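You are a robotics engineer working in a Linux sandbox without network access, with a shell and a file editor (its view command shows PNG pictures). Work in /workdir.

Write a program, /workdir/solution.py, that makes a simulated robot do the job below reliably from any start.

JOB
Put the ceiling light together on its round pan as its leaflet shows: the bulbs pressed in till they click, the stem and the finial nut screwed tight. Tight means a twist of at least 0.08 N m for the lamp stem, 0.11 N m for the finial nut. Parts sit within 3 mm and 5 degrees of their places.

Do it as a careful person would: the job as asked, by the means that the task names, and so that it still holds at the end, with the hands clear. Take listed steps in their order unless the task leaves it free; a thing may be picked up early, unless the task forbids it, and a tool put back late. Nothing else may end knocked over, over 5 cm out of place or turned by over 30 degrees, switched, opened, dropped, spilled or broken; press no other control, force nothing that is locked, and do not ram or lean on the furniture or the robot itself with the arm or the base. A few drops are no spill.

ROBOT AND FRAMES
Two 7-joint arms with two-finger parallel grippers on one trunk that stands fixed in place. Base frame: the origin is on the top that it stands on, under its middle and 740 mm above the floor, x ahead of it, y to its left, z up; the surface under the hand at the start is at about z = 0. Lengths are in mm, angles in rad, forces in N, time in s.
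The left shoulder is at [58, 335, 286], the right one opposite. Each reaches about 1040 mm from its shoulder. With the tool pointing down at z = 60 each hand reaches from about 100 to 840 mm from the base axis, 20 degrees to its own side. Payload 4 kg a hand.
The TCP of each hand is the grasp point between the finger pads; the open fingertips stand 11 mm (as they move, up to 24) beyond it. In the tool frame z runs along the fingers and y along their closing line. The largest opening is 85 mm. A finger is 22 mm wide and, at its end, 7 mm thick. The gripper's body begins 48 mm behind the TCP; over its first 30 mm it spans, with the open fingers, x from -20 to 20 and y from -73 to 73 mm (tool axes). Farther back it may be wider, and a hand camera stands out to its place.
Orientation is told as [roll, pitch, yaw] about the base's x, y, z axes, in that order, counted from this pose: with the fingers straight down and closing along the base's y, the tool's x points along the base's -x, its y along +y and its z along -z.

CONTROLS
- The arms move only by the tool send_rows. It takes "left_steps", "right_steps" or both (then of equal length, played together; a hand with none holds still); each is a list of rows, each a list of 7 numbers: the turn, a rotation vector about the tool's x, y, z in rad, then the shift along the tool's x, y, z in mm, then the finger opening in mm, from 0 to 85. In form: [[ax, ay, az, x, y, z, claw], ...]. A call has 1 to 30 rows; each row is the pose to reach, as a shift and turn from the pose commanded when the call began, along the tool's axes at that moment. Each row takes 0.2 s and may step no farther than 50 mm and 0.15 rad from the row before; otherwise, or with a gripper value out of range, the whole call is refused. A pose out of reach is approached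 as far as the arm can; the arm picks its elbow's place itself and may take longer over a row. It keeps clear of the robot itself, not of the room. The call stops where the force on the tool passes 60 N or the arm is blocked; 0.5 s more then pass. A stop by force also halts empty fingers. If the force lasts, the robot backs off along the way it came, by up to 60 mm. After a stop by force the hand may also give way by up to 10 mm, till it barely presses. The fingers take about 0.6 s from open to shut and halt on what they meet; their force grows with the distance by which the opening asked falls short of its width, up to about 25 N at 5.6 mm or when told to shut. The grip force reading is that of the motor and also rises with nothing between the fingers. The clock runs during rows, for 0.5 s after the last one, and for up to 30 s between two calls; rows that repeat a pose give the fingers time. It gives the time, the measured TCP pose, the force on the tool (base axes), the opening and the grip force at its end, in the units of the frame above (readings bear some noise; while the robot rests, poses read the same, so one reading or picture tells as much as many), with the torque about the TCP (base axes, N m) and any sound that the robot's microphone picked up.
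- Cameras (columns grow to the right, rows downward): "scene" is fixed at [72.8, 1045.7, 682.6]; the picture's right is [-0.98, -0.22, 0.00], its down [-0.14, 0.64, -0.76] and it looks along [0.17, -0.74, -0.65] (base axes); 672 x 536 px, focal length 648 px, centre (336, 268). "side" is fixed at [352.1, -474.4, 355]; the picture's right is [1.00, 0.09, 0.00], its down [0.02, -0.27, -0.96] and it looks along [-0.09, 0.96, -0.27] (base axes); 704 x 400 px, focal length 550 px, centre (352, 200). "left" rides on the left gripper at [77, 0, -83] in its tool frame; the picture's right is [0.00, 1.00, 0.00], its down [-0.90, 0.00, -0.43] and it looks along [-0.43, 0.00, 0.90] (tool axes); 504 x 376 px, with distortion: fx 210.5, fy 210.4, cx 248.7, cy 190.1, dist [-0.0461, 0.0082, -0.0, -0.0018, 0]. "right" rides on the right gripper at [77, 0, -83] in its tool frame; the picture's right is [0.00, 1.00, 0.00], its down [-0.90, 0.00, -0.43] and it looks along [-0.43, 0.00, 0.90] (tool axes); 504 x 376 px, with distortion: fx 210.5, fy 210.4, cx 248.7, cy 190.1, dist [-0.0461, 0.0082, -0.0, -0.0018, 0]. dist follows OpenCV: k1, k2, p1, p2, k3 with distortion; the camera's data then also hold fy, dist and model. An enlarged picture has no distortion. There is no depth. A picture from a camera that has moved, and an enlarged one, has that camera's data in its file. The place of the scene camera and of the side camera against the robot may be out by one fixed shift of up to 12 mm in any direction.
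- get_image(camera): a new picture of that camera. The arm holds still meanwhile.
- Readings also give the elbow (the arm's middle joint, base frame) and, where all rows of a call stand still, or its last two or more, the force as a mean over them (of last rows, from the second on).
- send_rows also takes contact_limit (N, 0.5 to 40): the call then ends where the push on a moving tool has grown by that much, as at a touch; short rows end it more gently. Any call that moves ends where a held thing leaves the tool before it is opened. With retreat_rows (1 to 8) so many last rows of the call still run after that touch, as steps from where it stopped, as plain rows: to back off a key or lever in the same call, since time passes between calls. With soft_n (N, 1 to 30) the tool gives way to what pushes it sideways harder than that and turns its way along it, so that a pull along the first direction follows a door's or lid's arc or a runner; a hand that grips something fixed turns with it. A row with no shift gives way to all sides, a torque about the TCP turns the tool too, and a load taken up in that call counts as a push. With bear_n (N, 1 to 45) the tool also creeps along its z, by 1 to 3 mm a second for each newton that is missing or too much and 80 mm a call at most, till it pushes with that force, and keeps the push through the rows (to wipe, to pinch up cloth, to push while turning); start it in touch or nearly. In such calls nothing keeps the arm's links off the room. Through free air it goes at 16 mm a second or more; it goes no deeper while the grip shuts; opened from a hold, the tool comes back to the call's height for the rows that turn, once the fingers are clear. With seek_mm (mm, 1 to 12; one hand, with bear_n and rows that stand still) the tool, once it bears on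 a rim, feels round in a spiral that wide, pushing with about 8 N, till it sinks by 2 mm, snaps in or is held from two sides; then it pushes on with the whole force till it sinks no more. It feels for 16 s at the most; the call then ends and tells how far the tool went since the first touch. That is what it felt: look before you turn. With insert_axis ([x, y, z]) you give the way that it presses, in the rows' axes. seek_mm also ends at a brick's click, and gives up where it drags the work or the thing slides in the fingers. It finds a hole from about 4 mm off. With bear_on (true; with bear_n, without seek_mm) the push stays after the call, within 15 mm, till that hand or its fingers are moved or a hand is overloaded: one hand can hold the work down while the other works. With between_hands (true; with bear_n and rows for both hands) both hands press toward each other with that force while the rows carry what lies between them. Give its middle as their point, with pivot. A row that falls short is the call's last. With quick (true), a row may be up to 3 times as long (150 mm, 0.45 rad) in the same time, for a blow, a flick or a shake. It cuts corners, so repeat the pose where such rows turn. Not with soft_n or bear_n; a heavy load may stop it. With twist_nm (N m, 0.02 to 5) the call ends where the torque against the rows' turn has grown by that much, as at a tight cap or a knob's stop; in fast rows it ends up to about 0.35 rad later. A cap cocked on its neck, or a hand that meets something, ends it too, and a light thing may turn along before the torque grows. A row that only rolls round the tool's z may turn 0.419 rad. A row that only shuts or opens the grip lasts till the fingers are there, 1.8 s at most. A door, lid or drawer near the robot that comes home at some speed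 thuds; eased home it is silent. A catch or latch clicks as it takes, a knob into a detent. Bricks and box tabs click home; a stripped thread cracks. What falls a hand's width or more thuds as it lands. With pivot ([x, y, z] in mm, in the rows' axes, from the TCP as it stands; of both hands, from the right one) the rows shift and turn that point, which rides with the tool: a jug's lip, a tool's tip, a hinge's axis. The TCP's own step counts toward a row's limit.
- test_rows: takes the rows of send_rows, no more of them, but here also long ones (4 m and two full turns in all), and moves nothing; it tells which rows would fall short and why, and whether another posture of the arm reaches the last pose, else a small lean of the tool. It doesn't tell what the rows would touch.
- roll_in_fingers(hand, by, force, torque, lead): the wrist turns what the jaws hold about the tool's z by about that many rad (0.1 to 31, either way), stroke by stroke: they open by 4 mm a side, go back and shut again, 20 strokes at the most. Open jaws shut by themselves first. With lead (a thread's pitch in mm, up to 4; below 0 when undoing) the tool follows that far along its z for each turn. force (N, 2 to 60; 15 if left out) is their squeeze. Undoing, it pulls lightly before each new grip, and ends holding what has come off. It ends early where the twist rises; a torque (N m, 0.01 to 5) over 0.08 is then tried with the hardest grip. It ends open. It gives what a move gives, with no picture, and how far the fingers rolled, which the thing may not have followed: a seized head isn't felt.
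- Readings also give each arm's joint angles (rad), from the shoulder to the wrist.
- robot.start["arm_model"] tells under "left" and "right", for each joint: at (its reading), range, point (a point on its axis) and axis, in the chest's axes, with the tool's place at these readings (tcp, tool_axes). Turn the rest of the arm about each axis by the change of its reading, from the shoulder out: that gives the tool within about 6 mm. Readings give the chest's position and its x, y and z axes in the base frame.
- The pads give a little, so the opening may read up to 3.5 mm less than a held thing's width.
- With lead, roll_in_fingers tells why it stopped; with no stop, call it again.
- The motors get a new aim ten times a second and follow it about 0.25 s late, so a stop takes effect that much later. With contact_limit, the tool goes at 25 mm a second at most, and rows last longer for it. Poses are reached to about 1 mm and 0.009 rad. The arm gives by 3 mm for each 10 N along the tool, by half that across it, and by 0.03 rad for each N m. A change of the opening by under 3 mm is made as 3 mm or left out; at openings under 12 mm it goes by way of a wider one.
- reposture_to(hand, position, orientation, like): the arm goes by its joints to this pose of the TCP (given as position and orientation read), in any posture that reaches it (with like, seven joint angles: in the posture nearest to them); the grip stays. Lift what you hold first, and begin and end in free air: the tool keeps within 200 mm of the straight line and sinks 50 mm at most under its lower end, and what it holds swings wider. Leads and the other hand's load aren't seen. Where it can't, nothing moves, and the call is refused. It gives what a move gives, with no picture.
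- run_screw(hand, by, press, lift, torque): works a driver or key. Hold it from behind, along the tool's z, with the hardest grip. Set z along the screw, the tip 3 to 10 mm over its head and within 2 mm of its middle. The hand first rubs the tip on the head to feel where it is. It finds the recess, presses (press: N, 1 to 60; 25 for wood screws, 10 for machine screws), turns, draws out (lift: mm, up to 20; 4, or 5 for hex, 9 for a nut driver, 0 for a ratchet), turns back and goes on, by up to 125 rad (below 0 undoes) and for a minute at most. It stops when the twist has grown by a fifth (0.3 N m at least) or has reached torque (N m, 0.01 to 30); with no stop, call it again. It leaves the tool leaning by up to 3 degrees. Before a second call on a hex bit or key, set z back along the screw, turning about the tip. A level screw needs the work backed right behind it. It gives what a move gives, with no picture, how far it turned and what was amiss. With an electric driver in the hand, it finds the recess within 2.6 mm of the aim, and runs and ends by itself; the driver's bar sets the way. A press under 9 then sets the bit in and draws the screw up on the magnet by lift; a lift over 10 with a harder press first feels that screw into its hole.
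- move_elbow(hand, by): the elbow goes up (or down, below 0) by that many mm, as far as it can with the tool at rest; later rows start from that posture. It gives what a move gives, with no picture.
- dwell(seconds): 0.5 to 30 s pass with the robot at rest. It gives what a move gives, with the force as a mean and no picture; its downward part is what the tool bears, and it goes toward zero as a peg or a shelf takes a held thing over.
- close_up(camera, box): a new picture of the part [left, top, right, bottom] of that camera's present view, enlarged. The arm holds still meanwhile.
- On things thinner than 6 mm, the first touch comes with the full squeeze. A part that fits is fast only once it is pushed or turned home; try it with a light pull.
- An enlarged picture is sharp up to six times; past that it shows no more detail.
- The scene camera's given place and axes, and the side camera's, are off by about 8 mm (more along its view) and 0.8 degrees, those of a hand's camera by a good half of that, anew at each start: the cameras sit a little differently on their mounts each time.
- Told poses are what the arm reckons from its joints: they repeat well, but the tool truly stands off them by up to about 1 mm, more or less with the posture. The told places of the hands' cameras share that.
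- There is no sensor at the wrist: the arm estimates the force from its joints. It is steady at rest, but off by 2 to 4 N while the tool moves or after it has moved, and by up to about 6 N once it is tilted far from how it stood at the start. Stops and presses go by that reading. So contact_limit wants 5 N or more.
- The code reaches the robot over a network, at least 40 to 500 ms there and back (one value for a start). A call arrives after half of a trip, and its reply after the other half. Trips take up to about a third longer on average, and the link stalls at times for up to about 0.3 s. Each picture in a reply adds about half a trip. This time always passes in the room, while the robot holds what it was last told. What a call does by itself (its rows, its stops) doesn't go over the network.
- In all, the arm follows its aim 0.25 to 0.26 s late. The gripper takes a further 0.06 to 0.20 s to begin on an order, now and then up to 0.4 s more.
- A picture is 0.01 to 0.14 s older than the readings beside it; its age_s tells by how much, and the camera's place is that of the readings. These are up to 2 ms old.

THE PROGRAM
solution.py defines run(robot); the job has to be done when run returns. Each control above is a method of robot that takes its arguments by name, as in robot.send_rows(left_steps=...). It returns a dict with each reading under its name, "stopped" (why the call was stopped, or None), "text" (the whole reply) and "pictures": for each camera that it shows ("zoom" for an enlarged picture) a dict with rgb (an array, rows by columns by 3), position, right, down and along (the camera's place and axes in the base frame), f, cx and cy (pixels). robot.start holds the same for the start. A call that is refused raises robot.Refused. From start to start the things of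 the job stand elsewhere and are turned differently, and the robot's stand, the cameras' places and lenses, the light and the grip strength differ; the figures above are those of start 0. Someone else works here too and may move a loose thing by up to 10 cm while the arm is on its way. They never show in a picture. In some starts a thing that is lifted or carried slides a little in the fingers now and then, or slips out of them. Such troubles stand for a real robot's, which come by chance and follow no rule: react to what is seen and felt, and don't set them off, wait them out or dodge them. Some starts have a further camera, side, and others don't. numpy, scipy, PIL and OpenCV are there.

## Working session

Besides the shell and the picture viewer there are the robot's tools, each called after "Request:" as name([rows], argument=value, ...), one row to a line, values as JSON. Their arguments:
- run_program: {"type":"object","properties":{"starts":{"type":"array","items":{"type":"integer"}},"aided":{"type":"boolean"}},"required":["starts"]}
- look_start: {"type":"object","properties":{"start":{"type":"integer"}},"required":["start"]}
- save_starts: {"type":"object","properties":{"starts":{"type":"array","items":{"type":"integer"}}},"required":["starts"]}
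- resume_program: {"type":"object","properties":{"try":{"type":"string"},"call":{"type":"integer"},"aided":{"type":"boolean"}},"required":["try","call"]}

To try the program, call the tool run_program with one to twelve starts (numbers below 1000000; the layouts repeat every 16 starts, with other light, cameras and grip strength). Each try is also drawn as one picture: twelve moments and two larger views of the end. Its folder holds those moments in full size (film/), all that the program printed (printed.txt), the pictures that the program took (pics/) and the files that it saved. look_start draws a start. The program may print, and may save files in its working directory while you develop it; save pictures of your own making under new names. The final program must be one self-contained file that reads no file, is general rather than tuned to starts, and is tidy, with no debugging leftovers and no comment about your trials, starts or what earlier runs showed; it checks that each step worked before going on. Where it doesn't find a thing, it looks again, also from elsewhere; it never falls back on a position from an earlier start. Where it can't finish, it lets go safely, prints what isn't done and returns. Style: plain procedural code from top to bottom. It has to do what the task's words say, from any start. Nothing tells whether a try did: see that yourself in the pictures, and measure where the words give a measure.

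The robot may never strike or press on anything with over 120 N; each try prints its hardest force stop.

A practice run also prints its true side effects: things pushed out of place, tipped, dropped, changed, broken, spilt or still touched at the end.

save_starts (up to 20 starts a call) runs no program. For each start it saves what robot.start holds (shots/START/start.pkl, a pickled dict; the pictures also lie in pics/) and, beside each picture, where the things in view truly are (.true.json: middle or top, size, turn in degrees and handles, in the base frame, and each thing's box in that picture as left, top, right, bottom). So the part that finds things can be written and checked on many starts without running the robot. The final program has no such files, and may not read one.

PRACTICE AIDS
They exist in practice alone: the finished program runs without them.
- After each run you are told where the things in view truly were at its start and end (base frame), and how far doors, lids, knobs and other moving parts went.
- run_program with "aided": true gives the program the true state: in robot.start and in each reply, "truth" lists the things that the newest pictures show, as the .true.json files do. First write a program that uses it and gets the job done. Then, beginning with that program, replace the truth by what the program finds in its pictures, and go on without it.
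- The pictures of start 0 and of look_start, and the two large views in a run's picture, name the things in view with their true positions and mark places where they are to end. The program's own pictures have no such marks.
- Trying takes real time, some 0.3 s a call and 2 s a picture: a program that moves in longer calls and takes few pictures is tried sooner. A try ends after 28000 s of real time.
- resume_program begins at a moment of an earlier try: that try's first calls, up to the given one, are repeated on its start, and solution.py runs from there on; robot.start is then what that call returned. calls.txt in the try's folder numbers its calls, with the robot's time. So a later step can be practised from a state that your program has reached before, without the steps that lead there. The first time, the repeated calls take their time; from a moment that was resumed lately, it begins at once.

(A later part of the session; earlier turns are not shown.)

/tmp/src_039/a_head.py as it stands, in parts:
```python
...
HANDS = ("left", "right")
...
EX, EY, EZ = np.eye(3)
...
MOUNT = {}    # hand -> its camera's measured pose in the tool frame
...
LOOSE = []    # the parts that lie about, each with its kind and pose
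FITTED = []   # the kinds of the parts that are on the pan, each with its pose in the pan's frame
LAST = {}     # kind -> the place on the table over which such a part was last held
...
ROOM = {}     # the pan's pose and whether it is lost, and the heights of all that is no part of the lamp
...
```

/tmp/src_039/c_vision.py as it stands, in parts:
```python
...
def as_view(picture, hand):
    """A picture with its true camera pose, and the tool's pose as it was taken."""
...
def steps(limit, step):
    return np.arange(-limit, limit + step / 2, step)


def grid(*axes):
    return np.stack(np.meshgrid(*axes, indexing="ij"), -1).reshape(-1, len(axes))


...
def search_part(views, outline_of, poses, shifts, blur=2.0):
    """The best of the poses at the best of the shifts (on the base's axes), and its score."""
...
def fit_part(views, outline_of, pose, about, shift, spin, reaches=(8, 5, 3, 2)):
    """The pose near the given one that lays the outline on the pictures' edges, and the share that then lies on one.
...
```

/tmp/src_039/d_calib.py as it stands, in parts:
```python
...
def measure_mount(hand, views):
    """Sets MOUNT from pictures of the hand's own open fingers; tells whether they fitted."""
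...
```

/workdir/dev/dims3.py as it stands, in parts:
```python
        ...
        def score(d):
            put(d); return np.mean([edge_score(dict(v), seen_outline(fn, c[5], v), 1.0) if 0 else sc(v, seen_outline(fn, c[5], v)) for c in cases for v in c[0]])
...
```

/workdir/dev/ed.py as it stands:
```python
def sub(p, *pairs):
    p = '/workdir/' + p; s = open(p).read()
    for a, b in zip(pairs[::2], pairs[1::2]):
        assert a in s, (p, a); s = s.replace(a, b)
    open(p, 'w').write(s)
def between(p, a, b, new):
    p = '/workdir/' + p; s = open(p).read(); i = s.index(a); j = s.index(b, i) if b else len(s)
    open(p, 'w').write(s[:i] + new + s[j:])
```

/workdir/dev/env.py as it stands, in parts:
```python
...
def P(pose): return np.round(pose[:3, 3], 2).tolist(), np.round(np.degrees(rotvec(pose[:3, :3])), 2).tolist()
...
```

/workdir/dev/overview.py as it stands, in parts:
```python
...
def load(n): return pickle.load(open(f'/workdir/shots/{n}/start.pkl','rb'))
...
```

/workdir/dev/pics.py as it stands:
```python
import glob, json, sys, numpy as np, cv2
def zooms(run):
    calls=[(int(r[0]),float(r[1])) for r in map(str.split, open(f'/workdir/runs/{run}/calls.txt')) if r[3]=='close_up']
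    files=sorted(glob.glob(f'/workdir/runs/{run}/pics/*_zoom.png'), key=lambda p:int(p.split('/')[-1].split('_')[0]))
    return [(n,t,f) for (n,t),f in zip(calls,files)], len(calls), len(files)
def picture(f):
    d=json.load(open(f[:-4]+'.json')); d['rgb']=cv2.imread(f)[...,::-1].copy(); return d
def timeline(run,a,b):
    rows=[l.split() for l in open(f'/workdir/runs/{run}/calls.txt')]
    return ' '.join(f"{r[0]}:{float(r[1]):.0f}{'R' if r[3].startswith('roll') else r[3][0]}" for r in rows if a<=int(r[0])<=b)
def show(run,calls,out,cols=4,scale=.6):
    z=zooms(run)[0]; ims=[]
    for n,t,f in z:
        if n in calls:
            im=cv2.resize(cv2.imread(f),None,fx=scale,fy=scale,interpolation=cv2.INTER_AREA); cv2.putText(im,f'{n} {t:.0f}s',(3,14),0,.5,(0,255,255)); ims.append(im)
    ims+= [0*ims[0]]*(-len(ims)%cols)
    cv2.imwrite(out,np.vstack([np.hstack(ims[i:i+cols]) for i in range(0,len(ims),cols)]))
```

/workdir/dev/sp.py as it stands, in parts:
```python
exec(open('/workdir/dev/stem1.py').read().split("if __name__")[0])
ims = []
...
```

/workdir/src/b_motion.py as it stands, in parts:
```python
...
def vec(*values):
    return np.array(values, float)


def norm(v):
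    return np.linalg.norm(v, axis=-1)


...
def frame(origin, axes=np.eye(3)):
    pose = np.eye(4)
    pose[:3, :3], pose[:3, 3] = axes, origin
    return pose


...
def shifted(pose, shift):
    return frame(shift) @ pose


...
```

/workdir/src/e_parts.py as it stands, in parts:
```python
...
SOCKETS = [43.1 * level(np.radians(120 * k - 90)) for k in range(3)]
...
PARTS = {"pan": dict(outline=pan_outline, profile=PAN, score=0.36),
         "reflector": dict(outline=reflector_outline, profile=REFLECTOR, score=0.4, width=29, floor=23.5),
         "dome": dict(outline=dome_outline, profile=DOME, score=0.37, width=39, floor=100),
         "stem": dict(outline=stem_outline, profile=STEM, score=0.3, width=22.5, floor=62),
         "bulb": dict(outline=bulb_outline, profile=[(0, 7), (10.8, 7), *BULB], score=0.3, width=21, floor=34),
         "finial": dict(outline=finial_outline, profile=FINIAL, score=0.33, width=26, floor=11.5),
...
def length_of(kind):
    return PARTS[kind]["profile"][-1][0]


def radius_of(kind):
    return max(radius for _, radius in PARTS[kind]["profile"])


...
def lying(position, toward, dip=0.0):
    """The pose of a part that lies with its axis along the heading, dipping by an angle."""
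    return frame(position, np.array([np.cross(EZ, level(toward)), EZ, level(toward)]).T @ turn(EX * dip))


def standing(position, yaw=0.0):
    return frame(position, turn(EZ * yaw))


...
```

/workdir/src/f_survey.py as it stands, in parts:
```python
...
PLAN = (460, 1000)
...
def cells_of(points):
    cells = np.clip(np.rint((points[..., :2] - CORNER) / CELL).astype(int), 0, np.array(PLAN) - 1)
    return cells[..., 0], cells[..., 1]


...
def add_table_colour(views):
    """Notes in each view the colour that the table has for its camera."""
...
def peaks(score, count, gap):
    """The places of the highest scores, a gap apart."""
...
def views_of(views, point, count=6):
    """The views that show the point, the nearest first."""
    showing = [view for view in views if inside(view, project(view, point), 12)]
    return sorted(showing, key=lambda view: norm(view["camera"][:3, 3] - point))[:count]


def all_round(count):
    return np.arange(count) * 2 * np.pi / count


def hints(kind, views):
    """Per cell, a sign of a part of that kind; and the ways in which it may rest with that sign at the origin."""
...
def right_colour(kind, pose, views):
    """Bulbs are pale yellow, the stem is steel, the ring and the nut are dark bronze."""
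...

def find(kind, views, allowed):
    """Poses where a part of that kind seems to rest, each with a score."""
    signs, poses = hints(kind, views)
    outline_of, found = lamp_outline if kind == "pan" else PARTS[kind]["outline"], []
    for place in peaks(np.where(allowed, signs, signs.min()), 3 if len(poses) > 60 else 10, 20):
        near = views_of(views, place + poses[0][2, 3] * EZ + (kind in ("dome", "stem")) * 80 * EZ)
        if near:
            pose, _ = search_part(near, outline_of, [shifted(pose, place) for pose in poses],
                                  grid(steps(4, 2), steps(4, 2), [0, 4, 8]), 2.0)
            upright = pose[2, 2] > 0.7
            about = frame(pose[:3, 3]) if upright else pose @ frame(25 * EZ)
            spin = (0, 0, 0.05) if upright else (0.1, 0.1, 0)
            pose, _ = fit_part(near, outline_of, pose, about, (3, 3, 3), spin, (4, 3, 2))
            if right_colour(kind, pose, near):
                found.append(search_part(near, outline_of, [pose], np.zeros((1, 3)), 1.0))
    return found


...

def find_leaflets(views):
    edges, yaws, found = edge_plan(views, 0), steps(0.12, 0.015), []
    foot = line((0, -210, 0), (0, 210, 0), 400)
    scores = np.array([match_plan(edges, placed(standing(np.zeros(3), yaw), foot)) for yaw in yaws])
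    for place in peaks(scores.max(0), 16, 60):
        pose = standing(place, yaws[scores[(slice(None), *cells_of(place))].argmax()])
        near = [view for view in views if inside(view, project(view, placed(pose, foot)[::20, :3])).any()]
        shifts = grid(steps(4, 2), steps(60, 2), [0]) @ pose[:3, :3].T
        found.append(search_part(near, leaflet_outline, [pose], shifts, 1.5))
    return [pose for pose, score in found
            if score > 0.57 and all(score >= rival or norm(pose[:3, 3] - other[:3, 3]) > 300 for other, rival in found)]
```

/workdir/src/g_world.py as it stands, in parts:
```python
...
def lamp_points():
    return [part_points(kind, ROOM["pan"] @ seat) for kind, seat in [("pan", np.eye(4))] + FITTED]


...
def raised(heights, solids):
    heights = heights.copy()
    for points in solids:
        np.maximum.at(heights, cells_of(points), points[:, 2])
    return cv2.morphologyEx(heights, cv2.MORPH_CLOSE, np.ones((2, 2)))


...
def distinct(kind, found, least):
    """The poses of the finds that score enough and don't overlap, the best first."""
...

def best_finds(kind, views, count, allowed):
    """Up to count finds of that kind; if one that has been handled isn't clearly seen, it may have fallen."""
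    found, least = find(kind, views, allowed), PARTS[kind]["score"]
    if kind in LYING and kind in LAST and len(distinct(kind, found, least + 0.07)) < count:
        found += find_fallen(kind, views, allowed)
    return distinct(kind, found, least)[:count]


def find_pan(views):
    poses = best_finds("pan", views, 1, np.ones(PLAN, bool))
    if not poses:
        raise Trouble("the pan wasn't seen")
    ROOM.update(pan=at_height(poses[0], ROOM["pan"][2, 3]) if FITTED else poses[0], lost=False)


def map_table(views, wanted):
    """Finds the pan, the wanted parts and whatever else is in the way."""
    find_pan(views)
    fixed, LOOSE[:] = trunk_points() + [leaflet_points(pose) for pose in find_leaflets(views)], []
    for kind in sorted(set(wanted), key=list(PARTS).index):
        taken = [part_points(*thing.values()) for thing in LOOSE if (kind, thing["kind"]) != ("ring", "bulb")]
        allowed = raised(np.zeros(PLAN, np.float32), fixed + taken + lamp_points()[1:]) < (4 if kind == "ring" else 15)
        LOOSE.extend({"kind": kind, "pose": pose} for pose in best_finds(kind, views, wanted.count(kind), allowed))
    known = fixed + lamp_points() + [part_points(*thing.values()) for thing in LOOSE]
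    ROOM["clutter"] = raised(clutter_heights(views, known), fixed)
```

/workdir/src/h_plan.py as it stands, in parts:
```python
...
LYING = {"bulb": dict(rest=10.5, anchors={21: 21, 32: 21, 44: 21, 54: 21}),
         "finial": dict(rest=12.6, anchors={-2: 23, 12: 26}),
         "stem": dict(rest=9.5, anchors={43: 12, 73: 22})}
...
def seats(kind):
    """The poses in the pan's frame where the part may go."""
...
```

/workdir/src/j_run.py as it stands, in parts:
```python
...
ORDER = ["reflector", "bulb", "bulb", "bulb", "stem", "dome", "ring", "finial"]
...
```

View /workdir/view/m12.png

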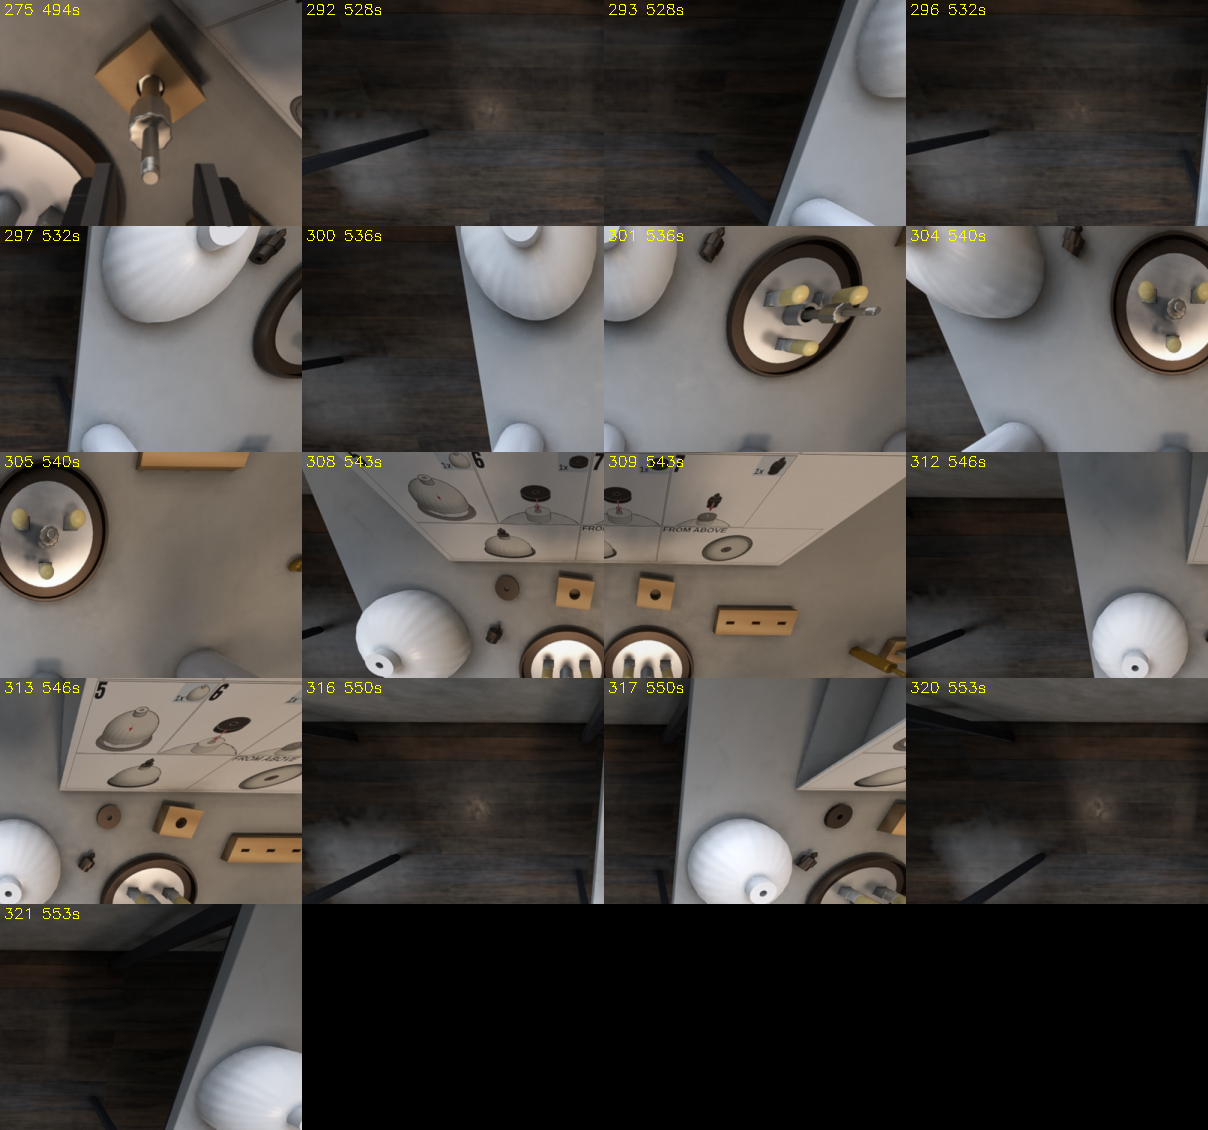

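```bash
cd /workdir && python3 - <<'E'
import sys; sys.path.insert(0,'dev')
from pics import *
show('040_start197',[356,357,360,404,405,408],'view/a.png',6,.42)
show('040_start199',[332,333,336,380,381,384],'view/b.png',6,.42)
show('040_start202',[521,522,525,569,570,573],'view/c.png',6,.42)
cv2.imwrite('view/m12.png',np.vstack([cv2.imread(f'view/{k}.png') for k in 'abc']))
E
cat dev/env.py | head -60
```

```text
import glob, pickle, json, sys, os
import numpy as np
np.set_printoptions(suppress=True, linewidth=200, precision=2)
for _f in sorted(glob.glob('/workdir/src/*.py')): exec(compile(open(_f).read(), _f, 'exec'))
for _h in HANDS: MOUNT[_h] = CAMERA.copy()
def pk(run):
    p = f'/workdir/runs/{run}/log.pk'
    if os.path.exists(p + 'l'): return pickle.load(open(p + 'l', 'rb'))
    out, f = dict(fits=[], states={}, surveys=[]), open(p + 's', 'rb')
    while True:
        try: r = pickle.load(f)
        except Exception: return out
        if r[0] == 'states': out['states'][r[1]] = r[2]
        else: out[r[0]].append(r[1])
def loadlog(run): return {e['name']: e for e in pickle.load(open(f'/workdir/runs/{run}/log.pkl', 'rb'))}
def V(e, mount=None):
    h = e['hand']; m = e['mount'] if mount is None else mount
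    MOUNT[h] = m if m.shape == (4, 4) else CAMERA
    return as_view(e['pic'], h)
def overlay(v, outline=None, k=1, col=(255, 0, 0), im=None, gain=1.0):
    if im is None: im = cv2.resize(np.clip(v['colour'] * gain, 0, 255).astype(np.uint8), None, fx=k, fy=k, interpolation=cv2.INTER_CUBIC)
    if outline is not None:
        for u in project(v, outline[:, :3]):
            if np.isfinite(u).all() and abs(u).max() < 5000: cv2.circle(im, tuple(np.round((u + .5) * k - .5).astype(int)), 1, col, -1)
    return im
def sheet(ims, cols, name='a', scale=1):
    h = max(i.shape[0] for i in ims); w = max(i.shape[1] for i in ims); M = np.zeros(((len(ims) + cols - 1) // cols * h, cols * w, 3), np.uint8)
    for k, i in enumerate(ims): M[k // cols * h:k // cols * h + i.shape[0], k % cols * w:k % cols * w + i.shape[1]] = i
    cv2.imwrite(f'/workdir/view/{name}.png', cv2.resize(M, None, fx=scale, fy=scale, interpolation=cv2.INTER_AREA)[..., ::-1])
def truth_of(n):
    out = {}
    for f in glob.glob(f'/workdir/shots/{n % 16}/pics/*.true.json'):
        for t in json.load(open(f))['things']: out[(t['name'], tuple(t['centre']))] = t
    return list(out.values())
SURVEY = {n % 16: f'019_start{n}' for n in (16, 17, 18, 20, 21, 23)}
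SURVEY.update({n % 16: f'020_start{n}' for n in (19, 22, 24, 25, 26, 27, 28, 29, 30, 31)})
def survey_of(n): return [V(e) for k, e in loadlog(SURVEY[n]).items() if k[0] == 's']
def P(pose): return np.round(pose[:3, 3], 2).tolist(), np.round(np.degrees(rotvec(pose[:3, :3])), 2).tolist()
def PO(p, r): return frame(vec(*p), turn(np.radians(r)))
def unroll(v, pose, h0, h1, R, k=10, gain=1.0, gamma=1.0):
    """picture in (h, signed silhouette radius) coordinates"""
    eye = apply(inverse(pose), v['camera'][:3, 3]); a = heading(eye)
    hh, rr = np.meshgrid(np.arange(h0, h1, 1 / k), np.arange(-R, R, 1 / k))
    ang = a + np.sign(rr) * np.arccos(np.clip(abs(rr) / norm(eye[:2]), 0, 1))
    pts = np.stack([abs(rr) * np.cos(ang), abs(rr) * np.sin(ang), hh], -1)
    im = np.ascontiguousarray((255 * np.clip(sample(v['colour'], project(v, apply(pose, pts))) * gain / 255, 0, 1) ** gamma).astype(np.uint8))
    for h in range(int(np.ceil(h0 / 5) * 5), int(h1), 5):
        cv2.putText(im, str(h), (int((h - h0) * k) - 6, 12), 0, .35, (255, 255, 0), 1)
        for r in range(-int(R // 5 * 5), int(R), 5): cv2.circle(im, (int((h - h0) * k), int((r + R) * k)), 1, (255, 0, 0), -1)
    return im
def fits_of(run): return {e['name'][:8]: e for e in pk(run)['fits']}
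def VS(e):
    MOUNT[e['hand']] = e['mount']; return [as_view(p, e['hand']) for p in e['pics']]
```

View /workdir/view/m12.png

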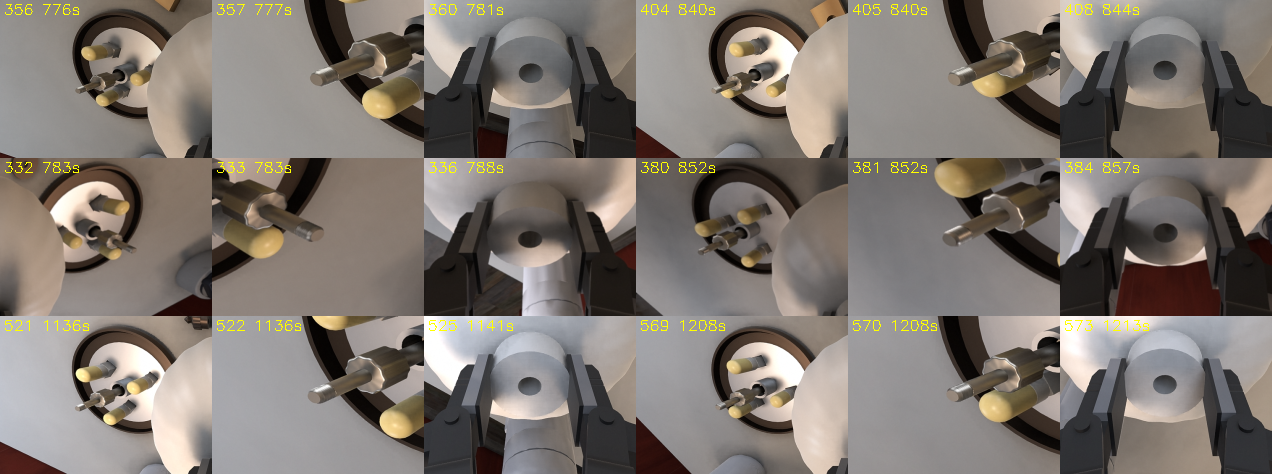

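```bash
cd /workdir && for f in runs/03[0689]*/log.txt; do echo $f $(grep "high dome" $f | awk '{print $3}'); done; grep -B14 -A3 "high dome" runs/039_start190/log.txt | cut -c1-220
```

```text
runs/030_start76/log.txt 0.2
runs/030_start77/log.txt 0.3
runs/030_start78/log.txt 0.7
runs/030_start79/log.txt 0.2
runs/030_start80/log.txt
runs/030_start81/log.txt 0.3
runs/030_start83/log.txt -0.2
runs/030_start89/log.txt
runs/036_start106/log.txt 0.3
runs/036_start136/log.txt 0.1
runs/036_start142/log.txt 0.0
runs/036_start145/log.txt 0.1
runs/036_start155/log.txt 25.0 34.9 0.5
runs/036_start80/log.txt 25.0 24.9 24.9 0.6
runs/036_start89/log.txt 34.1 33.9 -0.6
runs/036_start96/log.txt 0.4
runs/038_start1/log.txt
runs/038_start10/log.txt
runs/038_start12/log.txt
runs/038_start180/log.txt 25.0 25.0 25.1 0.3
runs/038_start181/log.txt 35.2 34.8 7.9 7.4 34.9 7.5 34.3 35.0 8.0 34.4 1.2
runs/038_start182/log.txt 0.3
runs/038_start183/log.txt 0.6
runs/038_start184/log.txt -0.3
runs/038_start185/log.txt -0.1
runs/038_start3/log.txt
runs/039_start12/log.txt
runs/039_start186/log.txt 0.1
runs/039_start187/log.txt 0.8
runs/039_start188/log.txt 34.9 0.3
runs/039_start189/log.txt 0.2
runs/039_start190/log.txt 25.2 25.2 25.3 0.7
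runs/039_start191/log.txt 0.4
runs/039_start192/log.txt 0.5
runs/039_start3/log.txt
runs/039_start7/log.txt
   #334 705.6 send l [313.9, 384.5, 291.2] [0.0, 0.01, -2.6] w38.8 F[-1.7, -0.3, -2.3] q3 0.0 q7 -0.3  
   #335 708.4 send l [316.9, 173.5, 290.4] [-0.0, 0.0, -2.99] w38.8 F[-0.6, -0.8, -1.6] q3 -0.4 q7 -0.7  
   #336 710.0 send l [317.3, 172.8, 291.3] [-0.0, 0.01, -2.99] w38.8 F[0.5, -2.1, -0.3] q3 -0.4 q7 -0.7  
      fit f337_062_sight_lamp share 0.64 [286.9, 382.1, -0.5] [0.0, -0.0, -97.1] moved [-0.2, 0.6, -0.0]
      fit f338_063_sight_lamp share 0.46 [286.9, 381.8, -0.5] [-0.0, -0.0, -96.4] moved [-0.0, -0.3, 0.0]
   #339 713.6 send l [287.6, 382.1, 291.4] [-0.0, -0.0, -3.0] w38.8 F[0.0, -1.5, -1.4] q3 0.1 q7 0.1  
   #340 714.4 send l [287.4, 381.9, 291.3] [0.0, 0.0, -3.0] w38.8 F[-0.5, -2.0, -1.4] q3 0.1 q7 0.1  
      fit f341_064_sight_load share 0.98 [286.4, 381.5, 169.3] [-0.1, 0.2, -36.6] moved [-1.0, -0.1, 0.3]
      fit f341_065_sight_load share 0.98 [286.3, 381.5, 169.3] [-0.2, 0.2, -36.6] moved [-0.4, -0.0, 0.3]
      fit f341_066_sight_load share 0.98 [286.3, 381.5, 169.3] [-0.2, 0.2, -36.6] moved [-0.4, -0.0, 0.3]
      rel [-1.0, -0.0, 121.9] [166.3, 68.9, 0.3]
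   #342 716.2 send l [286.6, 382.5, 173.1] [-0.0, 0.0, -3.0] w38.8 F[-1.3, -1.1, 0.0] q3 0.1 q7 0.1  
   #343 718.5 send{'contact_limit': 6} l [287.2, 382.3, 154.6] [-0.0, 0.0, -3.0] w38.8 F[-1.0, -0.5, -0.1] q3 0.1 q7 0.1 stopped in row 8 (left hand): touch 
   #344 719.6 send{'contact_limit': 6} l [287.1, 382.3, 154.6] [-0.0, 0.0, -3.0] w38.8 F[-0.5, -0.4, 0.5] q3 0.1 q7 0.1 stopped in row 2 (left hand): touch 
   high dome 25.2
   #345 720.4 send l [287.8, 382.6, 174.2] [-0.0, 0.0, -3.0] w38.8 F[-0.3, -1.4, -1.0] q3 0.1 q7 0.1  
   #346 721.4 send l [288.3, 382.6, 173.0] [-0.0, 0.0, -3.0] w38.8 F[-1.3, -1.4, -1.6] q3 0.1 q7 0.1  
   #347 723.7 send{'contact_limit': 6} l [287.5, 382.4, 154.9] [-0.0, 0.0, -3.0] w38.8 F[1.2, -0.9, -1.7] q3 0.1 q7 0.1 stopped in row 8 (left hand): touch 
   #348 724.7 send{'contact_limit': 6} l [287.9, 382.2, 154.6] [-0.0, 0.0, -3.0] w38.8 F[0.8, -1.0, 0.8] q3 0.1 q7 0.1 stopped in row 2 (left hand): touch 
   high dome 25.2
   #349 725.5 send l [288.2, 383.2, 173.5] [-0.0, 0.0, -3.0] w38.8 F[0.0, 0.5, -0.8] q3 0.1 q7 0.1  
   #350 726.5 send l [286.4, 382.4, 173.7] [-0.0, 0.0, -2.99] w38.8 F[-0.1, -2.0, -2.7] q3 0.1 q7 0.1  
   #351 728.8 send{'contact_limit': 6} l [286.7, 382.4, 154.7] [0.0, 0.0, -2.99] w38.8 F[-1.6, -1.5, 2.0] q3 0.1 q7 0.1 stopped in row 8 (left hand): touch 
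   #352 729.9 send{'contact_limit': 6} l [286.7, 382.4, 154.7] [0.0, 0.0, -2.99] w38.8 F[-0.4, -1.7, 2.2] q3 0.1 q7 0.1 stopped in row 2 (left hand): touch 
   high dome 25.3
   #353 730.7 send l [286.4, 383.2, 173.6] [0.0, 0.0, -2.99] w38.8 F[0.0, 0.1, -2.1] q3 0.1 q7 0.1  
   #354 731.7 send l [288.6, 381.4, 173.3] [0.0, 0.0, -2.99] w38.8 F[-1.4, -0.8, -2.7] q3 0.1 q7 0.1  
   #355 735.6 send{'contact_limit': 6} l [288.2, 380.8, 130.1] [0.0, 0.0, -2.99] w38.8 F[1.8, 0.4, 0.3] q3 0.1 q7 0.1 stopped in row 17 (left hand): touch 
   high dome 0.7
   #356 736.9 send l [288.6, 381.0, 130.0] [0.0, 0.0, -3.0] w47.3 F[0.7, -0.4, 0.8] q3 0.1 q7 0.1  
   #357 737.9 send l [287.9, 381.2, 199.8] [0.0, 0.01, -3.0] w47.3 F[-0.9, -0.8, -0.1] q3 0.1 q7 0.1  
      fit f358_067_sight_lamp share 0.61 [288.2, 380.7, -0.5] [-0.0, -0.0, -89.3] moved [0.3, -0.1, 0.0]
```

```bash
cd /workdir && cat > /tmp/e.py <<'E'
import sys; sys.path.insert(0, '/workdir/dev')
from ed import *
between('src/f_survey.py', 'def find(kind, views, allowed):', 'def find_leaflets',
'''def find_near(kind, views, poses):
    """The pose close to one of the given ones that suits a part of that kind best, and its score."""
    outline_of = lamp_outline if kind == "pan" else PARTS[kind]["outline"]
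    near = views_of(views, poses[0][:3, 3] + (kind in ("dome", "stem")) * 80 * EZ)
    if not near:
        return poses[0], 0
    pose, _ = search_part(near, outline_of, poses, grid(steps(4, 2), steps(4, 2), [0, 4, 8]), 2.0)
    about, spin = (frame(pose[:3, 3]), (0, 0, 0.05)) if pose[2, 2] > 0.7 else (pose @ frame(25 * EZ), (0.1, 0.1, 0))
    pose, _ = fit_part(near, outline_of, pose, about, (3, 3, 3), spin, (4, 3, 2))
    return pose, search_part(near, outline_of, [pose], np.zeros((1, 3)), 1.0)[1] * right_colour(kind, pose, near)


def find(kind, views, heights):
    """Poses where a part of that kind seems to rest, away from what has those heights, each with a score."""
    signs, poses = hints(kind, views)
    signs[heights >= (4 if kind == "ring" else 15)] = signs.min()
    places = peaks(signs, 3 if len(poses) > 60 else 10, 20)
    return [find_near(kind, views, [shifted(pose, place) for pose in poses]) for place in places]


def find_seated(kind, views):
    """The same for a part that has dropped onto its own seat."""
    if kind != ORDER[len(FITTED)] or norm(LAST[kind][:2] - ROOM["pan"][:2, 3]) > radius_of("pan"):
        return []
    poses = ROOM["pan"] @ seats(kind)[:6 if kind == "bulb" else 1]
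    return [find_near(kind, views, [shifted(pose, -4 * EZ)]) for pose in poses]


def find_fallen(kind, views, heights):
    """The same for a part that has fallen where it was last held, and may lean on something in any attitude."""
    outline_of, half, found = PARTS[kind]["outline"], length_of(kind) / 2, []
    around, box = views_of(views, LAST[kind] + 30 * EZ), grid(steps(100, 4), steps(100, 4), steps(96, 8))
    for dip in steps(1.5, 0.125):
        centre = LAST[kind] + (19 + half * abs(np.sin(dip))) * EZ
        for a in all_round(int(50 * np.cos(dip)) + 1):
            pose = lying(centre, a, dip) @ frame(-half * EZ)
            shifts = box @ pose[:3, :3].T
            shifts = shifts[(abs(shifts[:, 2]) < 16) & (norm(shifts) < 100)]
            pose, _ = search_part(around, lambda eye: outline_of(eye)[::3], [pose], shifts, 2.5)
            about = pose @ frame(half * EZ)
            near = views_of(views, about[:3, 3])
            if len(near) > 2 and heights[cells_of(about[:3, 3])] < max(15, about[2, 3] - 20):
                pose, _ = fit_part(near, outline_of, pose, about, (3, 3, 5), (0.1, 0.1, 0), (6, 4, 3, 2))
                if right_colour(kind, pose, near):
                    found.append((pose, search_part(near, outline_of, [pose], np.zeros((1, 3)), 1.0)[1] - 0.08))
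    return found


''')
between('src/g_world.py', 'def best_finds(', 'def find_pan',
'''def best_finds(kind, views, count, heights):
    """Up to count finds of that kind; if one that has been handled isn't clearly seen, it may have fallen."""
    found, least = find(kind, views, heights), PARTS[kind]["score"]
    if kind in LAST:
        found += find_seated(kind, views)
        if kind in LYING and len(distinct(kind, found, least + 0.07)) < count:
            found += find_fallen(kind, views, heights)
    return distinct(kind, found, least)[:count]


''')
sub('src/g_world.py', 'best_finds("pan", views, 1, np.ones(PLAN, bool))', 'best_finds("pan", views, 1, np.zeros(PLAN))',
'''        allowed = raised(np.zeros(PLAN, np.float32), fixed + taken + lamp_points()[1:]) < (4 if kind == "ring" else 15)
        LOOSE.extend({"kind": kind, "pose": pose} for pose in best_finds(kind, views, wanted.count(kind), allowed))''',
'''        heights = raised(np.zeros(PLAN, np.float32), fixed + taken + lamp_points()[1:])
        LOOSE.extend({"kind": kind, "pose": pose} for pose in best_finds(kind, views, wanted.count(kind), heights))''')
E
python3 /tmp/e.py && cat > dev/replay.py <<'E'
import sys; sys.path.insert(0,'/workdir/dev')
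from env import *
from pics import zooms, picture
def calib(run):
    z=zooms(run)[0]; MOUNT.clear(); k=0
    for hand in HANDS:
        while True:
            ok=measure_mount(hand,[as_view(picture(f),hand) for n,t,f in z[k:k+3]]); k+=3
            if ok: break
    return z
def survey_at(z,call):
    k=[n for n,t,f in z].index(call)
    views=[as_view(picture(f),'left' if i<16 else 'right') for i,(n,t,f) in enumerate(z[k:k+28])]
    add_table_colour(views); return views
E
cat > /tmp/t.py <<'E'
import sys,time; sys.path.insert(0,'/workdir/dev')
import replay as R, env
from replay import *
z=calib('040_start195')
FITTED[:]=[('reflector',standing(8*EZ))]+[('bulb',standing(s+18.8*EZ)) for s in SOCKETS]
ROOM['pan']=standing(vec(305,10,0),-np.pi/2)
LAST['stem']=vec(305,10,0)
for call in (292,365,440):
    views=survey_at(z,call); t=time.time()
    find_pan(views); print(P(ROOM['pan']))
    h=raised(np.zeros(PLAN,np.float32), lamp_points()[1:])
    print('seated',[(P(p),round(s,2)) for p,s in find_seated('stem',views)])
    print('find',[(np.round(p[:3,3]).tolist(),round(float(s),2)) for p,s in find('stem',views,h)], time.time()-t)
    # false alarms of the other kinds at their seats
for run,call,n in ():
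    pass
E
python3 /tmp/t.py
```

```text
([306.05, 10.34, 0.0], [-0.0, -0.0, -90.52])
seated [(([305.98, 10.9, 20.25], [-0.0, -0.0, -90.52]), np.float64(0.44))]
find [([271.0, -936.0, -33.0], 0.0), ([401.0, -837.0, 7.0], 0.19), ([407.0, -896.0, 6.0], 0.13), ([586.0, -679.0, 2.0], 0.13), ([472.0, -812.0, 6.0], 0.0), ([343.0, -888.0, 11.0], 0.26), ([358.0, -974.0, -31.0], 0.0), ([274.0, -423.0, 7.0], 0.19), ([441.0, 902.0, 11.0], 0.18), ([599.0, 148.0, 11.0], 0.16)] 20.014490127563477
([306.26, 10.36, 0.0], [-0.0, -0.0, -90.44])
seated [(([305.98, 10.9, 19.71], [-0.0, -0.0, -90.44]), np.float64(0.4))]
find [([272.0, -941.0, -36.0], 0.0), ([410.0, -907.0, 4.0], 0.12), ([353.0, -947.0, 2.0], 0.0), ([588.0, -677.0, 7.0], 0.24), ([343.0, -892.0, 32.0], 0.0), ([395.0, 953.0, 6.0], 0.17), ([636.0, -702.0, 14.0], 0.1), ([328.0, 36.0, 3.0], 0.0), ([340.0, -850.0, 17.0], 0.0), ([404.0, -847.0, 9.0], 0.17)] 21.444859981536865
([306.3, 10.67, 0.0], [-0.0, -0.0, -90.48])
seated [(([306.14, 10.94, 19.83], [-0.0, -0.0, -90.48]), np.float64(0.44))]
find [([274.0, -940.0, -37.0], 0.0), ([354.0, -949.0, -4.0], 0.0), ([632.0, -788.0, 24.0], 0.26), ([350.0, -894.0, 8.0], 0.3), ([632.0, -761.0, 25.0], 0.27), ([646.0, 121.0, 7.0], 0.21), ([289.0, -891.0, 7.0], 0.13), ([349.0, -835.0, 33.0], 0.26), ([636.0, -99.0, 4.0], 0.27), ([477.0, 892.0, 10.0], 0.12)] 23.083616733551025
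```

```bash
cd /workdir && python3 - <<'E'
import sys; sys.path.insert(0, '/workdir/dev')
from ed import *
sub('src/f_survey.py','near = views_of(views, poses[0][:3, 3] + (kind','near = views_of(views, np.mean(poses, 0)[:3, 3] + (kind')
E
cat > /tmp/t.py <<'E'
import sys,time; sys.path.insert(0,'/workdir/dev')
import replay as R, env
from replay import *
import json
def surveys(z):
    fs=[json.load(open(f[:-4]+'.json')) for n,t,f in z]
    isv=[abs(d['f']-fs[6]['f'])<8 and d['position'][2]>370 for d in fs]
    out=[];k=0
    while k<len(z)-27:
        if all(d['position'][2]>370 and d['f']<400 for d in fs[k:k+28]): out.append(z[k][0]); k+=28
        else: k+=1
    return out
full=[('reflector',standing(8*EZ))]+[('bulb',standing(s+18.8*EZ)) for s in SOCKETS]+[('stem',standing(16*EZ)),('dome',standing(8*EZ)),('ring',standing(126*EZ))]
run,n,which=sys.argv[1],int(sys.argv[2]),int(sys.argv[3])
z=calib(run); ss=surveys(z); print(run,ss)
views=survey_at(z,ss[which])
FITTED[:]=full[:n] if n!=2 else full[:1]; ROOM['pan']=np.eye(4)
find_pan(views); kind=ORDER[len(FITTED)]; LAST[kind]=ROOM['pan'][:3,3]
print(kind,P(ROOM['pan']),'seated',[(np.round(p[:3,3]).tolist(),round(float(s),2)) for p,s in find_seated(kind,views)], 'least',PARTS[kind]['score'])
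E
(python3 /tmp/t.py 040_start193 1 1; python3 /tmp/t.py 040_start194 4 1; python3 /tmp/t.py 040_start196 7 1; python3 /tmp/t.py 040_start194 0 0) > /tmp/o1 2>&1 &
(python3 /tmp/t.py 040_start201 5 2; python3 /tmp/t.py 039_start192 6 1;  python3 /tmp/t.py 039_start188 4 2; python3 /tmp/t.py 040_start202 5 2) > /tmp/o2 2>&1; wait; cat /tmp/o1 /tmp/o2
```

```text
040_start193 [41, 245]
bulb ([291.96, 113.42, 0.0], [0.0, 0.0, -88.6]) seated [([248.0, 108.0, 15.0], 0.18), ([248.0, 108.0, 15.0], 0.18), ([314.0, 77.0, 20.0], 0.5), ([314.0, 77.0, 20.0], 0.5), ([312.0, 152.0, 20.0], 0.6), ([312.0, 152.0, 20.0], 0.6)] least 0.3
040_start194 [36, 269]
stem ([227.41, 101.88, 0.0], [-0.0, -0.0, 9.46]) seated [([229.0, 107.0, 25.0], 0.03)] least 0.3
040_start196 [38, 378]
finial ([279.34, 495.26, 0.0], [-0.0, -0.0, -24.01]) seated [([274.0, 500.0, 134.0], 0.07)] least 0.33
040_start194 [36, 269]
reflector ([227.24, 102.2, 0.1], [0.0, -0.0, 9.77]) seated [([226.0, 106.0, 12.0], 0.18)] least 0.4
040_start201 [36, 150, 405]
dome ([298.67, 419.53, 0.0], [-0.0, -0.0, -79.47]) seated [([298.0, 422.0, 8.0], 0.2)] least 0.37
039_start192 [35, 345]
ring ([272.23, 352.05, 0.0], [0.0, -0.0, 171.64]) seated [([271.0, 351.0, 121.0], 0.0)] least 0.33
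039_start188 [34, 224, 361]
stem ([308.98, 33.34, 0.0], [0.0, 0.0, -85.38]) seated [([304.0, 32.0, 16.0], 0.21)] least 0.3
040_start202 [34, 275, 450]
dome ([237.01, 478.65, 0.0], [-0.0, -0.0, 172.78]) seated [([238.0, 480.0, 3.0], 0.19)] least 0.37
```

```bash
cd /workdir && for r in 038_start181 038_start180 036_start80 036_start89 036_start155 039_start188; do echo == $r; n=$(grep -n "== pick \['dome'\]" runs/$r/log.txt | head -1 | cut -d: -f1); m=$(grep -n "== pick \['ring'\]" runs/$r/log.txt | head -1 | cut -d: -f1); sed -n "${n},$((m+22))p" runs/$r/log.txt | awk '/contact_limit/{last=$0; next} /high/{split(last,a,"\\["); print "   ",$0, a[2], a[3]; next} /fit f|rel|==|TROUBLE/{print}' | cut -c1-150 | grep -v "sight_load" | head -32; done
```

```text
== 038_start181
== pick ['dome'] after call 424
      fit f428_062_sight_part share 1.00 [257.9, 725.7, -1.0] [0.0, -0.0, 0.0] moved [-0.2, -0.6, -2.1]
== fit_load ['left'] after call 432
      fit f436_063_sight_lamp share 0.80 [275.6, 441.8, -0.3] [-0.0, -0.0, -92.3] moved [0.1, 0.0, -0.0]
      fit f437_064_sight_lamp share 0.57 [275.8, 441.6, -0.3] [-0.0, -0.0, -92.4] moved [0.2, -0.2, 0.0]
      rel [-0.9, 0.0, 122.1] [155.8, 90.0, 0.1]
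       high dome 35.2 276.6, 442.5, 165.0]  -0.0, 0.0, -2.66] w37.2 F
       high dome 34.8 277.0, 442.8, 164.6]  -0.0, 0.0, -2.66] w37.2 F
       high dome 7.9 275.0, 441.3, 137.7]  0.0, 0.01, -2.66] w37.2 F
       high dome 7.4 276.1, 440.5, 137.2]  -0.0, -0.0, -2.66] w37.2 F
       high dome 34.9 277.4, 444.6, 164.7]  0.0, 0.01, -2.66] w37.2 F
       high dome 7.5 275.1, 440.0, 137.3]  -0.0, 0.0, -2.66] w37.2 F
       high dome 34.3 279.1, 441.9, 164.1]  0.0, 0.0, -2.66] w37.2 F
       high dome 35.0 273.6, 443.7, 164.8]  0.0, 0.0, -2.66] w37.2 F
       high dome 8.0 275.8, 439.1, 137.8]  0.0, 0.01, -2.66] w37.2 F
       high dome 34.4 279.3, 444.6, 164.2]  0.0, -0.0, -2.66] w37.2 F
!! TROUBLE in set_on_lamp: the dome didn't go down into its place
== take_stock [] after call 480
== fit_load ['left'] after call 481
      fit f484_068_sight_lamp share 0.78 [276.3, 441.6, -0.3] [-0.0, -0.0, -92.3] moved [-0.5, 0.1, -0.0]
      fit f485_069_sight_lamp share 0.57 [276.5, 441.4, -0.3] [-0.0, -0.0, -92.4] moved [0.2, -0.3, 0.0]
      rel [-5.9, 0.0, 128.9] [154.4, 89.2, 4.3]
       high dome 1.2 273.9, 441.4, 138.0]  0.0, 0.05, 3.1] w37.2 F
      fit f493_073_sight_lamp share 0.72 [276.1, 441.3, -0.3] [-0.0, -0.0, -93.8] moved [-0.3, 0.9, -0.0]
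      fit f494_074_sight_lamp share 0.44 [275.3, 439.9, -0.3] [-0.0, -0.0, -93.8] moved [-0.8, -1.4, 0.0]
      fit f495_075_sight_part share 0.86 [275.7, 441.6, 6.8] [0.0, -0.0, -63.8] moved [-0.4, 0.0, -0.9]
== pick ['ring'] after call 495
      fit f500_076_sight_part share 0.78 [337.0, 251.1, -0.2] [0.0, -0.1, -0.0] moved [-0.7, -0.0, -0.8]
== fit_load ['left'] after call 504
      fit f507_077_sight_lamp share 0.71 [275.6, 441.8, -0.3] [-0.0, -0.0, -98.1] moved [-0.7, -0.1, 0.0]
      fit f508_078_sight_lamp share 0.35 [275.2, 441.5, -0.3] [-0.0, -0.0, -98.1] moved [-0.4, -0.3, 0.0]
      rel [2.1, -0.2, 24.8] [-177.4, 23.5, 11.3]
== 038_start180
== pick ['dome'] after call 302
      fit f306_058_sight_part share 0.91 [342.9, 776.7, -0.7] [0.1, -0.0, -0.0] moved [-0.5, -0.1, -1.2]
== fit_load ['left'] after call 310
      fit f313_059_sight_lamp share 0.79 [277.3, 497.2, -0.2] [0.0, 0.0, -89.8] moved [-0.0, -0.3, -0.0]
      fit f314_060_sight_lamp share 0.54 [277.1, 497.1, -0.2] [0.0, -0.0, -90.4] moved [-0.2, -0.1, -0.0]
      rel [-0.1, 0.0, 121.8] [-155.8, -89.9, 0.4]
       high dome 25.0 278.3, 497.4, 154.6]  0.0, -0.0, -2.62] w37.6 F
       high dome 25.0 278.4, 497.5, 154.6]  0.0, -0.01, -2.62] w37.6 F
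       high dome 25.1 276.6, 497.1, 154.7]  0.0, -0.0, -2.63] w37.6 F
       high dome 0.3 278.9, 496.3, 129.9]  0.0, -0.0, -2.62] w37.6 F
      fit f334_064_sight_lamp share 0.84 [277.8, 496.1, -0.2] [0.0, -0.0, -83.4] moved [-0.3, -0.0, -0.0]
      fit f335_065_sight_lamp share 0.37 [277.5, 495.9, -0.2] [0.0, -0.0, -83.4] moved [-0.3, -0.2, -0.0]
      fit f336_066_sight_part share 0.89 [277.8, 496.0, 7.4] [0.0, -0.0, -23.4] moved [0.3, 0.1, -0.4]
== pick ['ring'] after call 336
      fit f341_067_sight_part share 0.85 [480.1, 582.4, 0.3] [0.3, -0.1, -0.0] moved [-0.2, -0.6, -0.6]
== fit_load ['left'] after call 345
      fit f348_068_sight_lamp share 0.78 [278.0, 496.2, -0.2] [0.0, -0.0, -83.3] moved [0.4, 0.3, 0.0]
      fit f349_069_sight_lamp share 0.54 [277.1, 495.7, -0.2] [0.0, -0.0, -83.3] moved [-0.8, -0.5, -0.0]
      rel [0.4, 0.0, 22.6] [-166.2, -68.8, 0.5]
       high ring 1.2 276.9, 494.4, 149.6]  0.0, -0.01, -2.51] w41.0 F
== 036_start80
== pick ['dome'] after call 402
      fit f406_060_sight_part share 0.91 [174.0, 603.0, -0.6] [0.0, -0.0, 4.5] moved [-0.4, -1.0, -1.3]
== fit_load ['left'] after call 410
      fit f414_061_sight_lamp share 0.72 [272.9, 352.1, -0.4] [0.0, -0.0, -100.3] moved [-0.3, 0.5, -0.0]
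      fit f415_062_sight_lamp share 0.59 [272.9, 351.9, -0.4] [0.0, -0.0, -101.4] moved [-0.0, -0.2, -0.0]
      rel [14.6, 0.1, 124.3] [-152.8, -88.2, 8.9]
       high dome 25.0 271.6, 352.0, 157.7]  -0.0, -0.12, -3.08] w38.6 F
       high dome 24.9 273.5, 351.7, 157.6]  -0.0, -0.12, -3.08] w38.6 F
       high dome 24.9 272.1, 352.5, 157.6]  0.0, -0.11, -3.08] w38.6 F
       high dome 0.6 273.9, 350.9, 133.3]  -0.0, -0.12, -3.08] w38.2 F
      fit f435_066_sight_lamp share 0.75 [274.0, 351.2, -0.4] [0.0, -0.0, -101.4] moved [0.2, 0.3, -0.0]
      fit f436_067_sight_lamp share 0.38 [272.3, 350.6, -0.4] [0.0, -0.0, -101.4] moved [-1.7, -0.6, -0.0]
      fit f437_068_sight_part share 0.82 [273.8, 351.4, 7.1] [-0.0, -0.0, -56.4] moved [-0.1, -0.1, -0.4]
== pick ['ring'] after call 437
      fit f442_069_sight_part share 0.91 [420.6, 505.3, 0.2] [0.0, -0.0, 0.0] moved [-0.6, -0.7, -1.5]
== fit_load ['left'] after call 446
      fit f449_070_sight_lamp share 0.69 [273.8, 351.3, -0.4] [0.0, -0.0, -95.7] moved [-0.4, -0.3, -0.0]
      fit f450_071_sight_lamp share 0.44 [274.9, 351.0, -0.4] [0.0, -0.0, -95.7] moved [1.1, -0.3, 0.0]
      rel [-0.9, 0.0, 22.5] [-173.8, -46.6, 0.2]
== 036_start89
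== pick ['dome'] after call 579
      fit f583_100_sight_part share 0.86 [229.6, 683.4, -0.6] [-0.0, -0.0, -0.0] moved [0.1, -0.6, -0.4]
== fit_load ['left'] after call 587
      fit f591_101_sight_lamp share 0.76 [297.4, 423.7, -0.3] [-0.0, -0.0, -79.8] moved [-0.5, 0.5, -0.0]
      fit f592_102_sight_lamp share 0.53 [298.0, 423.2, -0.3] [-0.0, -0.0, -80.5] moved [0.5, -0.5, 0.0]
      rel [-0.9, 0.0, 122.1] [155.7, 89.9, 0.6]
       high dome 34.1 299.4, 423.7, 163.9]  -0.0, 0.01, -2.72] w38.8 F
       high dome 33.9 297.2, 424.0, 163.7]  -0.0, 0.01, -2.71] w38.8 F
       high dome -0.6 297.4, 422.6, 129.2]  0.0, 0.0, -2.72] w38.8 F
      fit f608_106_sight_lamp share 0.54 [297.9, 423.3, -0.3] [-0.0, -0.0, -77.6] moved [-0.1, 0.1, -0.0]
      fit f609_107_sight_lamp share 0.40 [300.5, 423.1, -0.3] [-0.0, -0.0, -77.6] moved [2.6, -0.2, -0.0]
      fit f610_108_sight_part share 0.76 [297.4, 423.2, 6.6] [-0.0, 0.0, -32.6] moved [-0.6, 0.0, -1.1]
== pick ['ring'] after call 610
      fit f615_109_sight_part share 0.93 [465.2, 483.5, -0.1] [0.0, -0.0, 0.0] moved [-1.1, -0.5, -1.9]
== fit_load ['left'] after call 619
      fit f622_110_sight_lamp share 0.62 [297.8, 423.1, -0.3] [-0.0, -0.0, -73.3] moved [-0.7, -0.0, 0.0]
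      fit f623_111_sight_lamp share 0.34 [298.0, 423.0, -0.3] [-0.0, -0.0, -73.3] moved [0.2, -0.1, -0.0]
      rel [0.2, 0.0, 22.3] [-173.8, -46.6, 0.7]
       high ring 1.1 298.0, 422.3, 149.1]  -0.0, -0.01, -2.59] w40.5 F
== 036_start155
== pick ['dome'] after call 303
      fit f307_059_sight_part share 0.97 [235.7, 278.9, -1.0] [0.0, -0.0, 0.0] moved [-0.1, -0.2, -0.7]
== fit_load ['right'] after call 311
      fit f314_060_sight_lamp share 0.77 [234.4, 22.4, -0.6] [-0.0, -0.0, 6.7] moved [0.1, 0.4, -0.0]
      fit f315_061_sight_lamp share 0.57 [234.4, 22.4, -0.6] [-0.0, -0.0, 8.0] moved [0.0, 0.0, -0.0]
      rel [-0.2, 0.1, 121.7] [142.7, 109.5, 0.1]
       high dome 25.0 234.8, 22.3, 154.0]  -0.0, 0.0, -1.96] w38.4 F
       high dome 34.9 233.0, 23.6, 163.9]  -0.0, 0.0, -1.95] w38.4 F
       high dome 0.5 234.7, 19.9, 129.5]  -0.0, 0.0, -1.96] w38.4 F
      fit f331_065_sight_lamp share 0.86 [235.6, 21.0, -0.6] [-0.0, -0.0, -0.6] moved [0.1, -0.4, 0.0]
      fit f332_066_sight_lamp share 0.39 [235.7, 21.2, -0.6] [-0.0, -0.0, -0.6] moved [0.2, 0.1, 0.0]
      fit f333_067_sight_part share 0.85 [235.5, 20.9, 7.2] [-0.0, -0.0, -15.6] moved [-0.2, -0.3, -0.2]
== pick ['ring'] after call 333
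      fit f341_068_sight_part share 0.87 [407.1, 154.6, 0.0] [-0.0, -0.0, 0.9] moved [-0.4, -0.2, -0.2]
== fit_load ['left'] after call 345
      fit f348_069_sight_lamp share 0.78 [236.4, 20.4, -0.6] [-0.0, -0.0, -9.2] moved [-0.3, 0.3, -0.0]
      fit f349_070_sight_lamp share 0.39 [236.5, 21.1, -0.6] [-0.0, -0.0, -9.2] moved [0.1, 0.7, -0.0]
      rel [-0.1, 0.0, 21.9] [173.7, -46.5, -1.0]
== 039_start188
== pick ['dome'] after call 466
      fit f470_061_sight_part share 0.97 [304.8, 265.4, -0.1] [-0.0, -0.0, -0.0] moved [-0.7, -0.2, -1.2]
== fit_load ['left'] after call 474
      fit f477_062_sight_lamp share 0.75 [308.7, 30.3, -0.0] [0.0, 0.0, -85.2] moved [-0.0, 0.1, 0.0]
      fit f478_063_sight_lamp share 0.59 [308.8, 30.3, -0.0] [0.0, -0.0, -85.4] moved [0.1, 0.1, 0.0]
      rel [0.2, 0.2, 122.6] [178.3, -23.5, -0.4]
       high dome 34.9 310.7, 28.9, 165.4]  -0.0, -0.0, 2.17] w37.2 F
       high dome 0.3 309.5, 31.0, 130.8]  -0.0, -0.0, 2.17] w37.2 F
      fit f490_067_sight_lamp share 0.69 [309.0, 31.5, -0.0] [0.0, -0.0, -86.8] moved [-0.8, 0.1, -0.0]
      fit f491_068_sight_lamp share 0.35 [309.8, 32.0, -0.0] [0.0, -0.0, -86.8] moved [0.8, 0.5, 0.0]
      fit f492_069_sight_part share 0.81 [308.8, 31.4, 7.9] [-0.1, -0.0, -41.8] moved [-0.2, 0.2, -0.0]
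== pick ['ring'] after call 492
      fit f500_070_sight_part share 0.88 [468.2, 42.6, 0.2] [0.0, -0.0, -0.0] moved [-0.6, -1.0, -2.3]
== fit_load ['right'] after call 504
      fit f507_071_sight_lamp share 0.68 [308.6, 31.1, -0.2] [0.0, -0.0, -93.9] moved [-1.2, -0.9, -0.0]
      fit f508_072_sight_lamp share 0.56 [309.2, 31.9, -0.2] [0.0, -0.0, -93.9] moved [0.7, 0.8, 0.0]
      rel [0.0, 0.0, 21.9] [-166.2, -68.9, 0.1]
```

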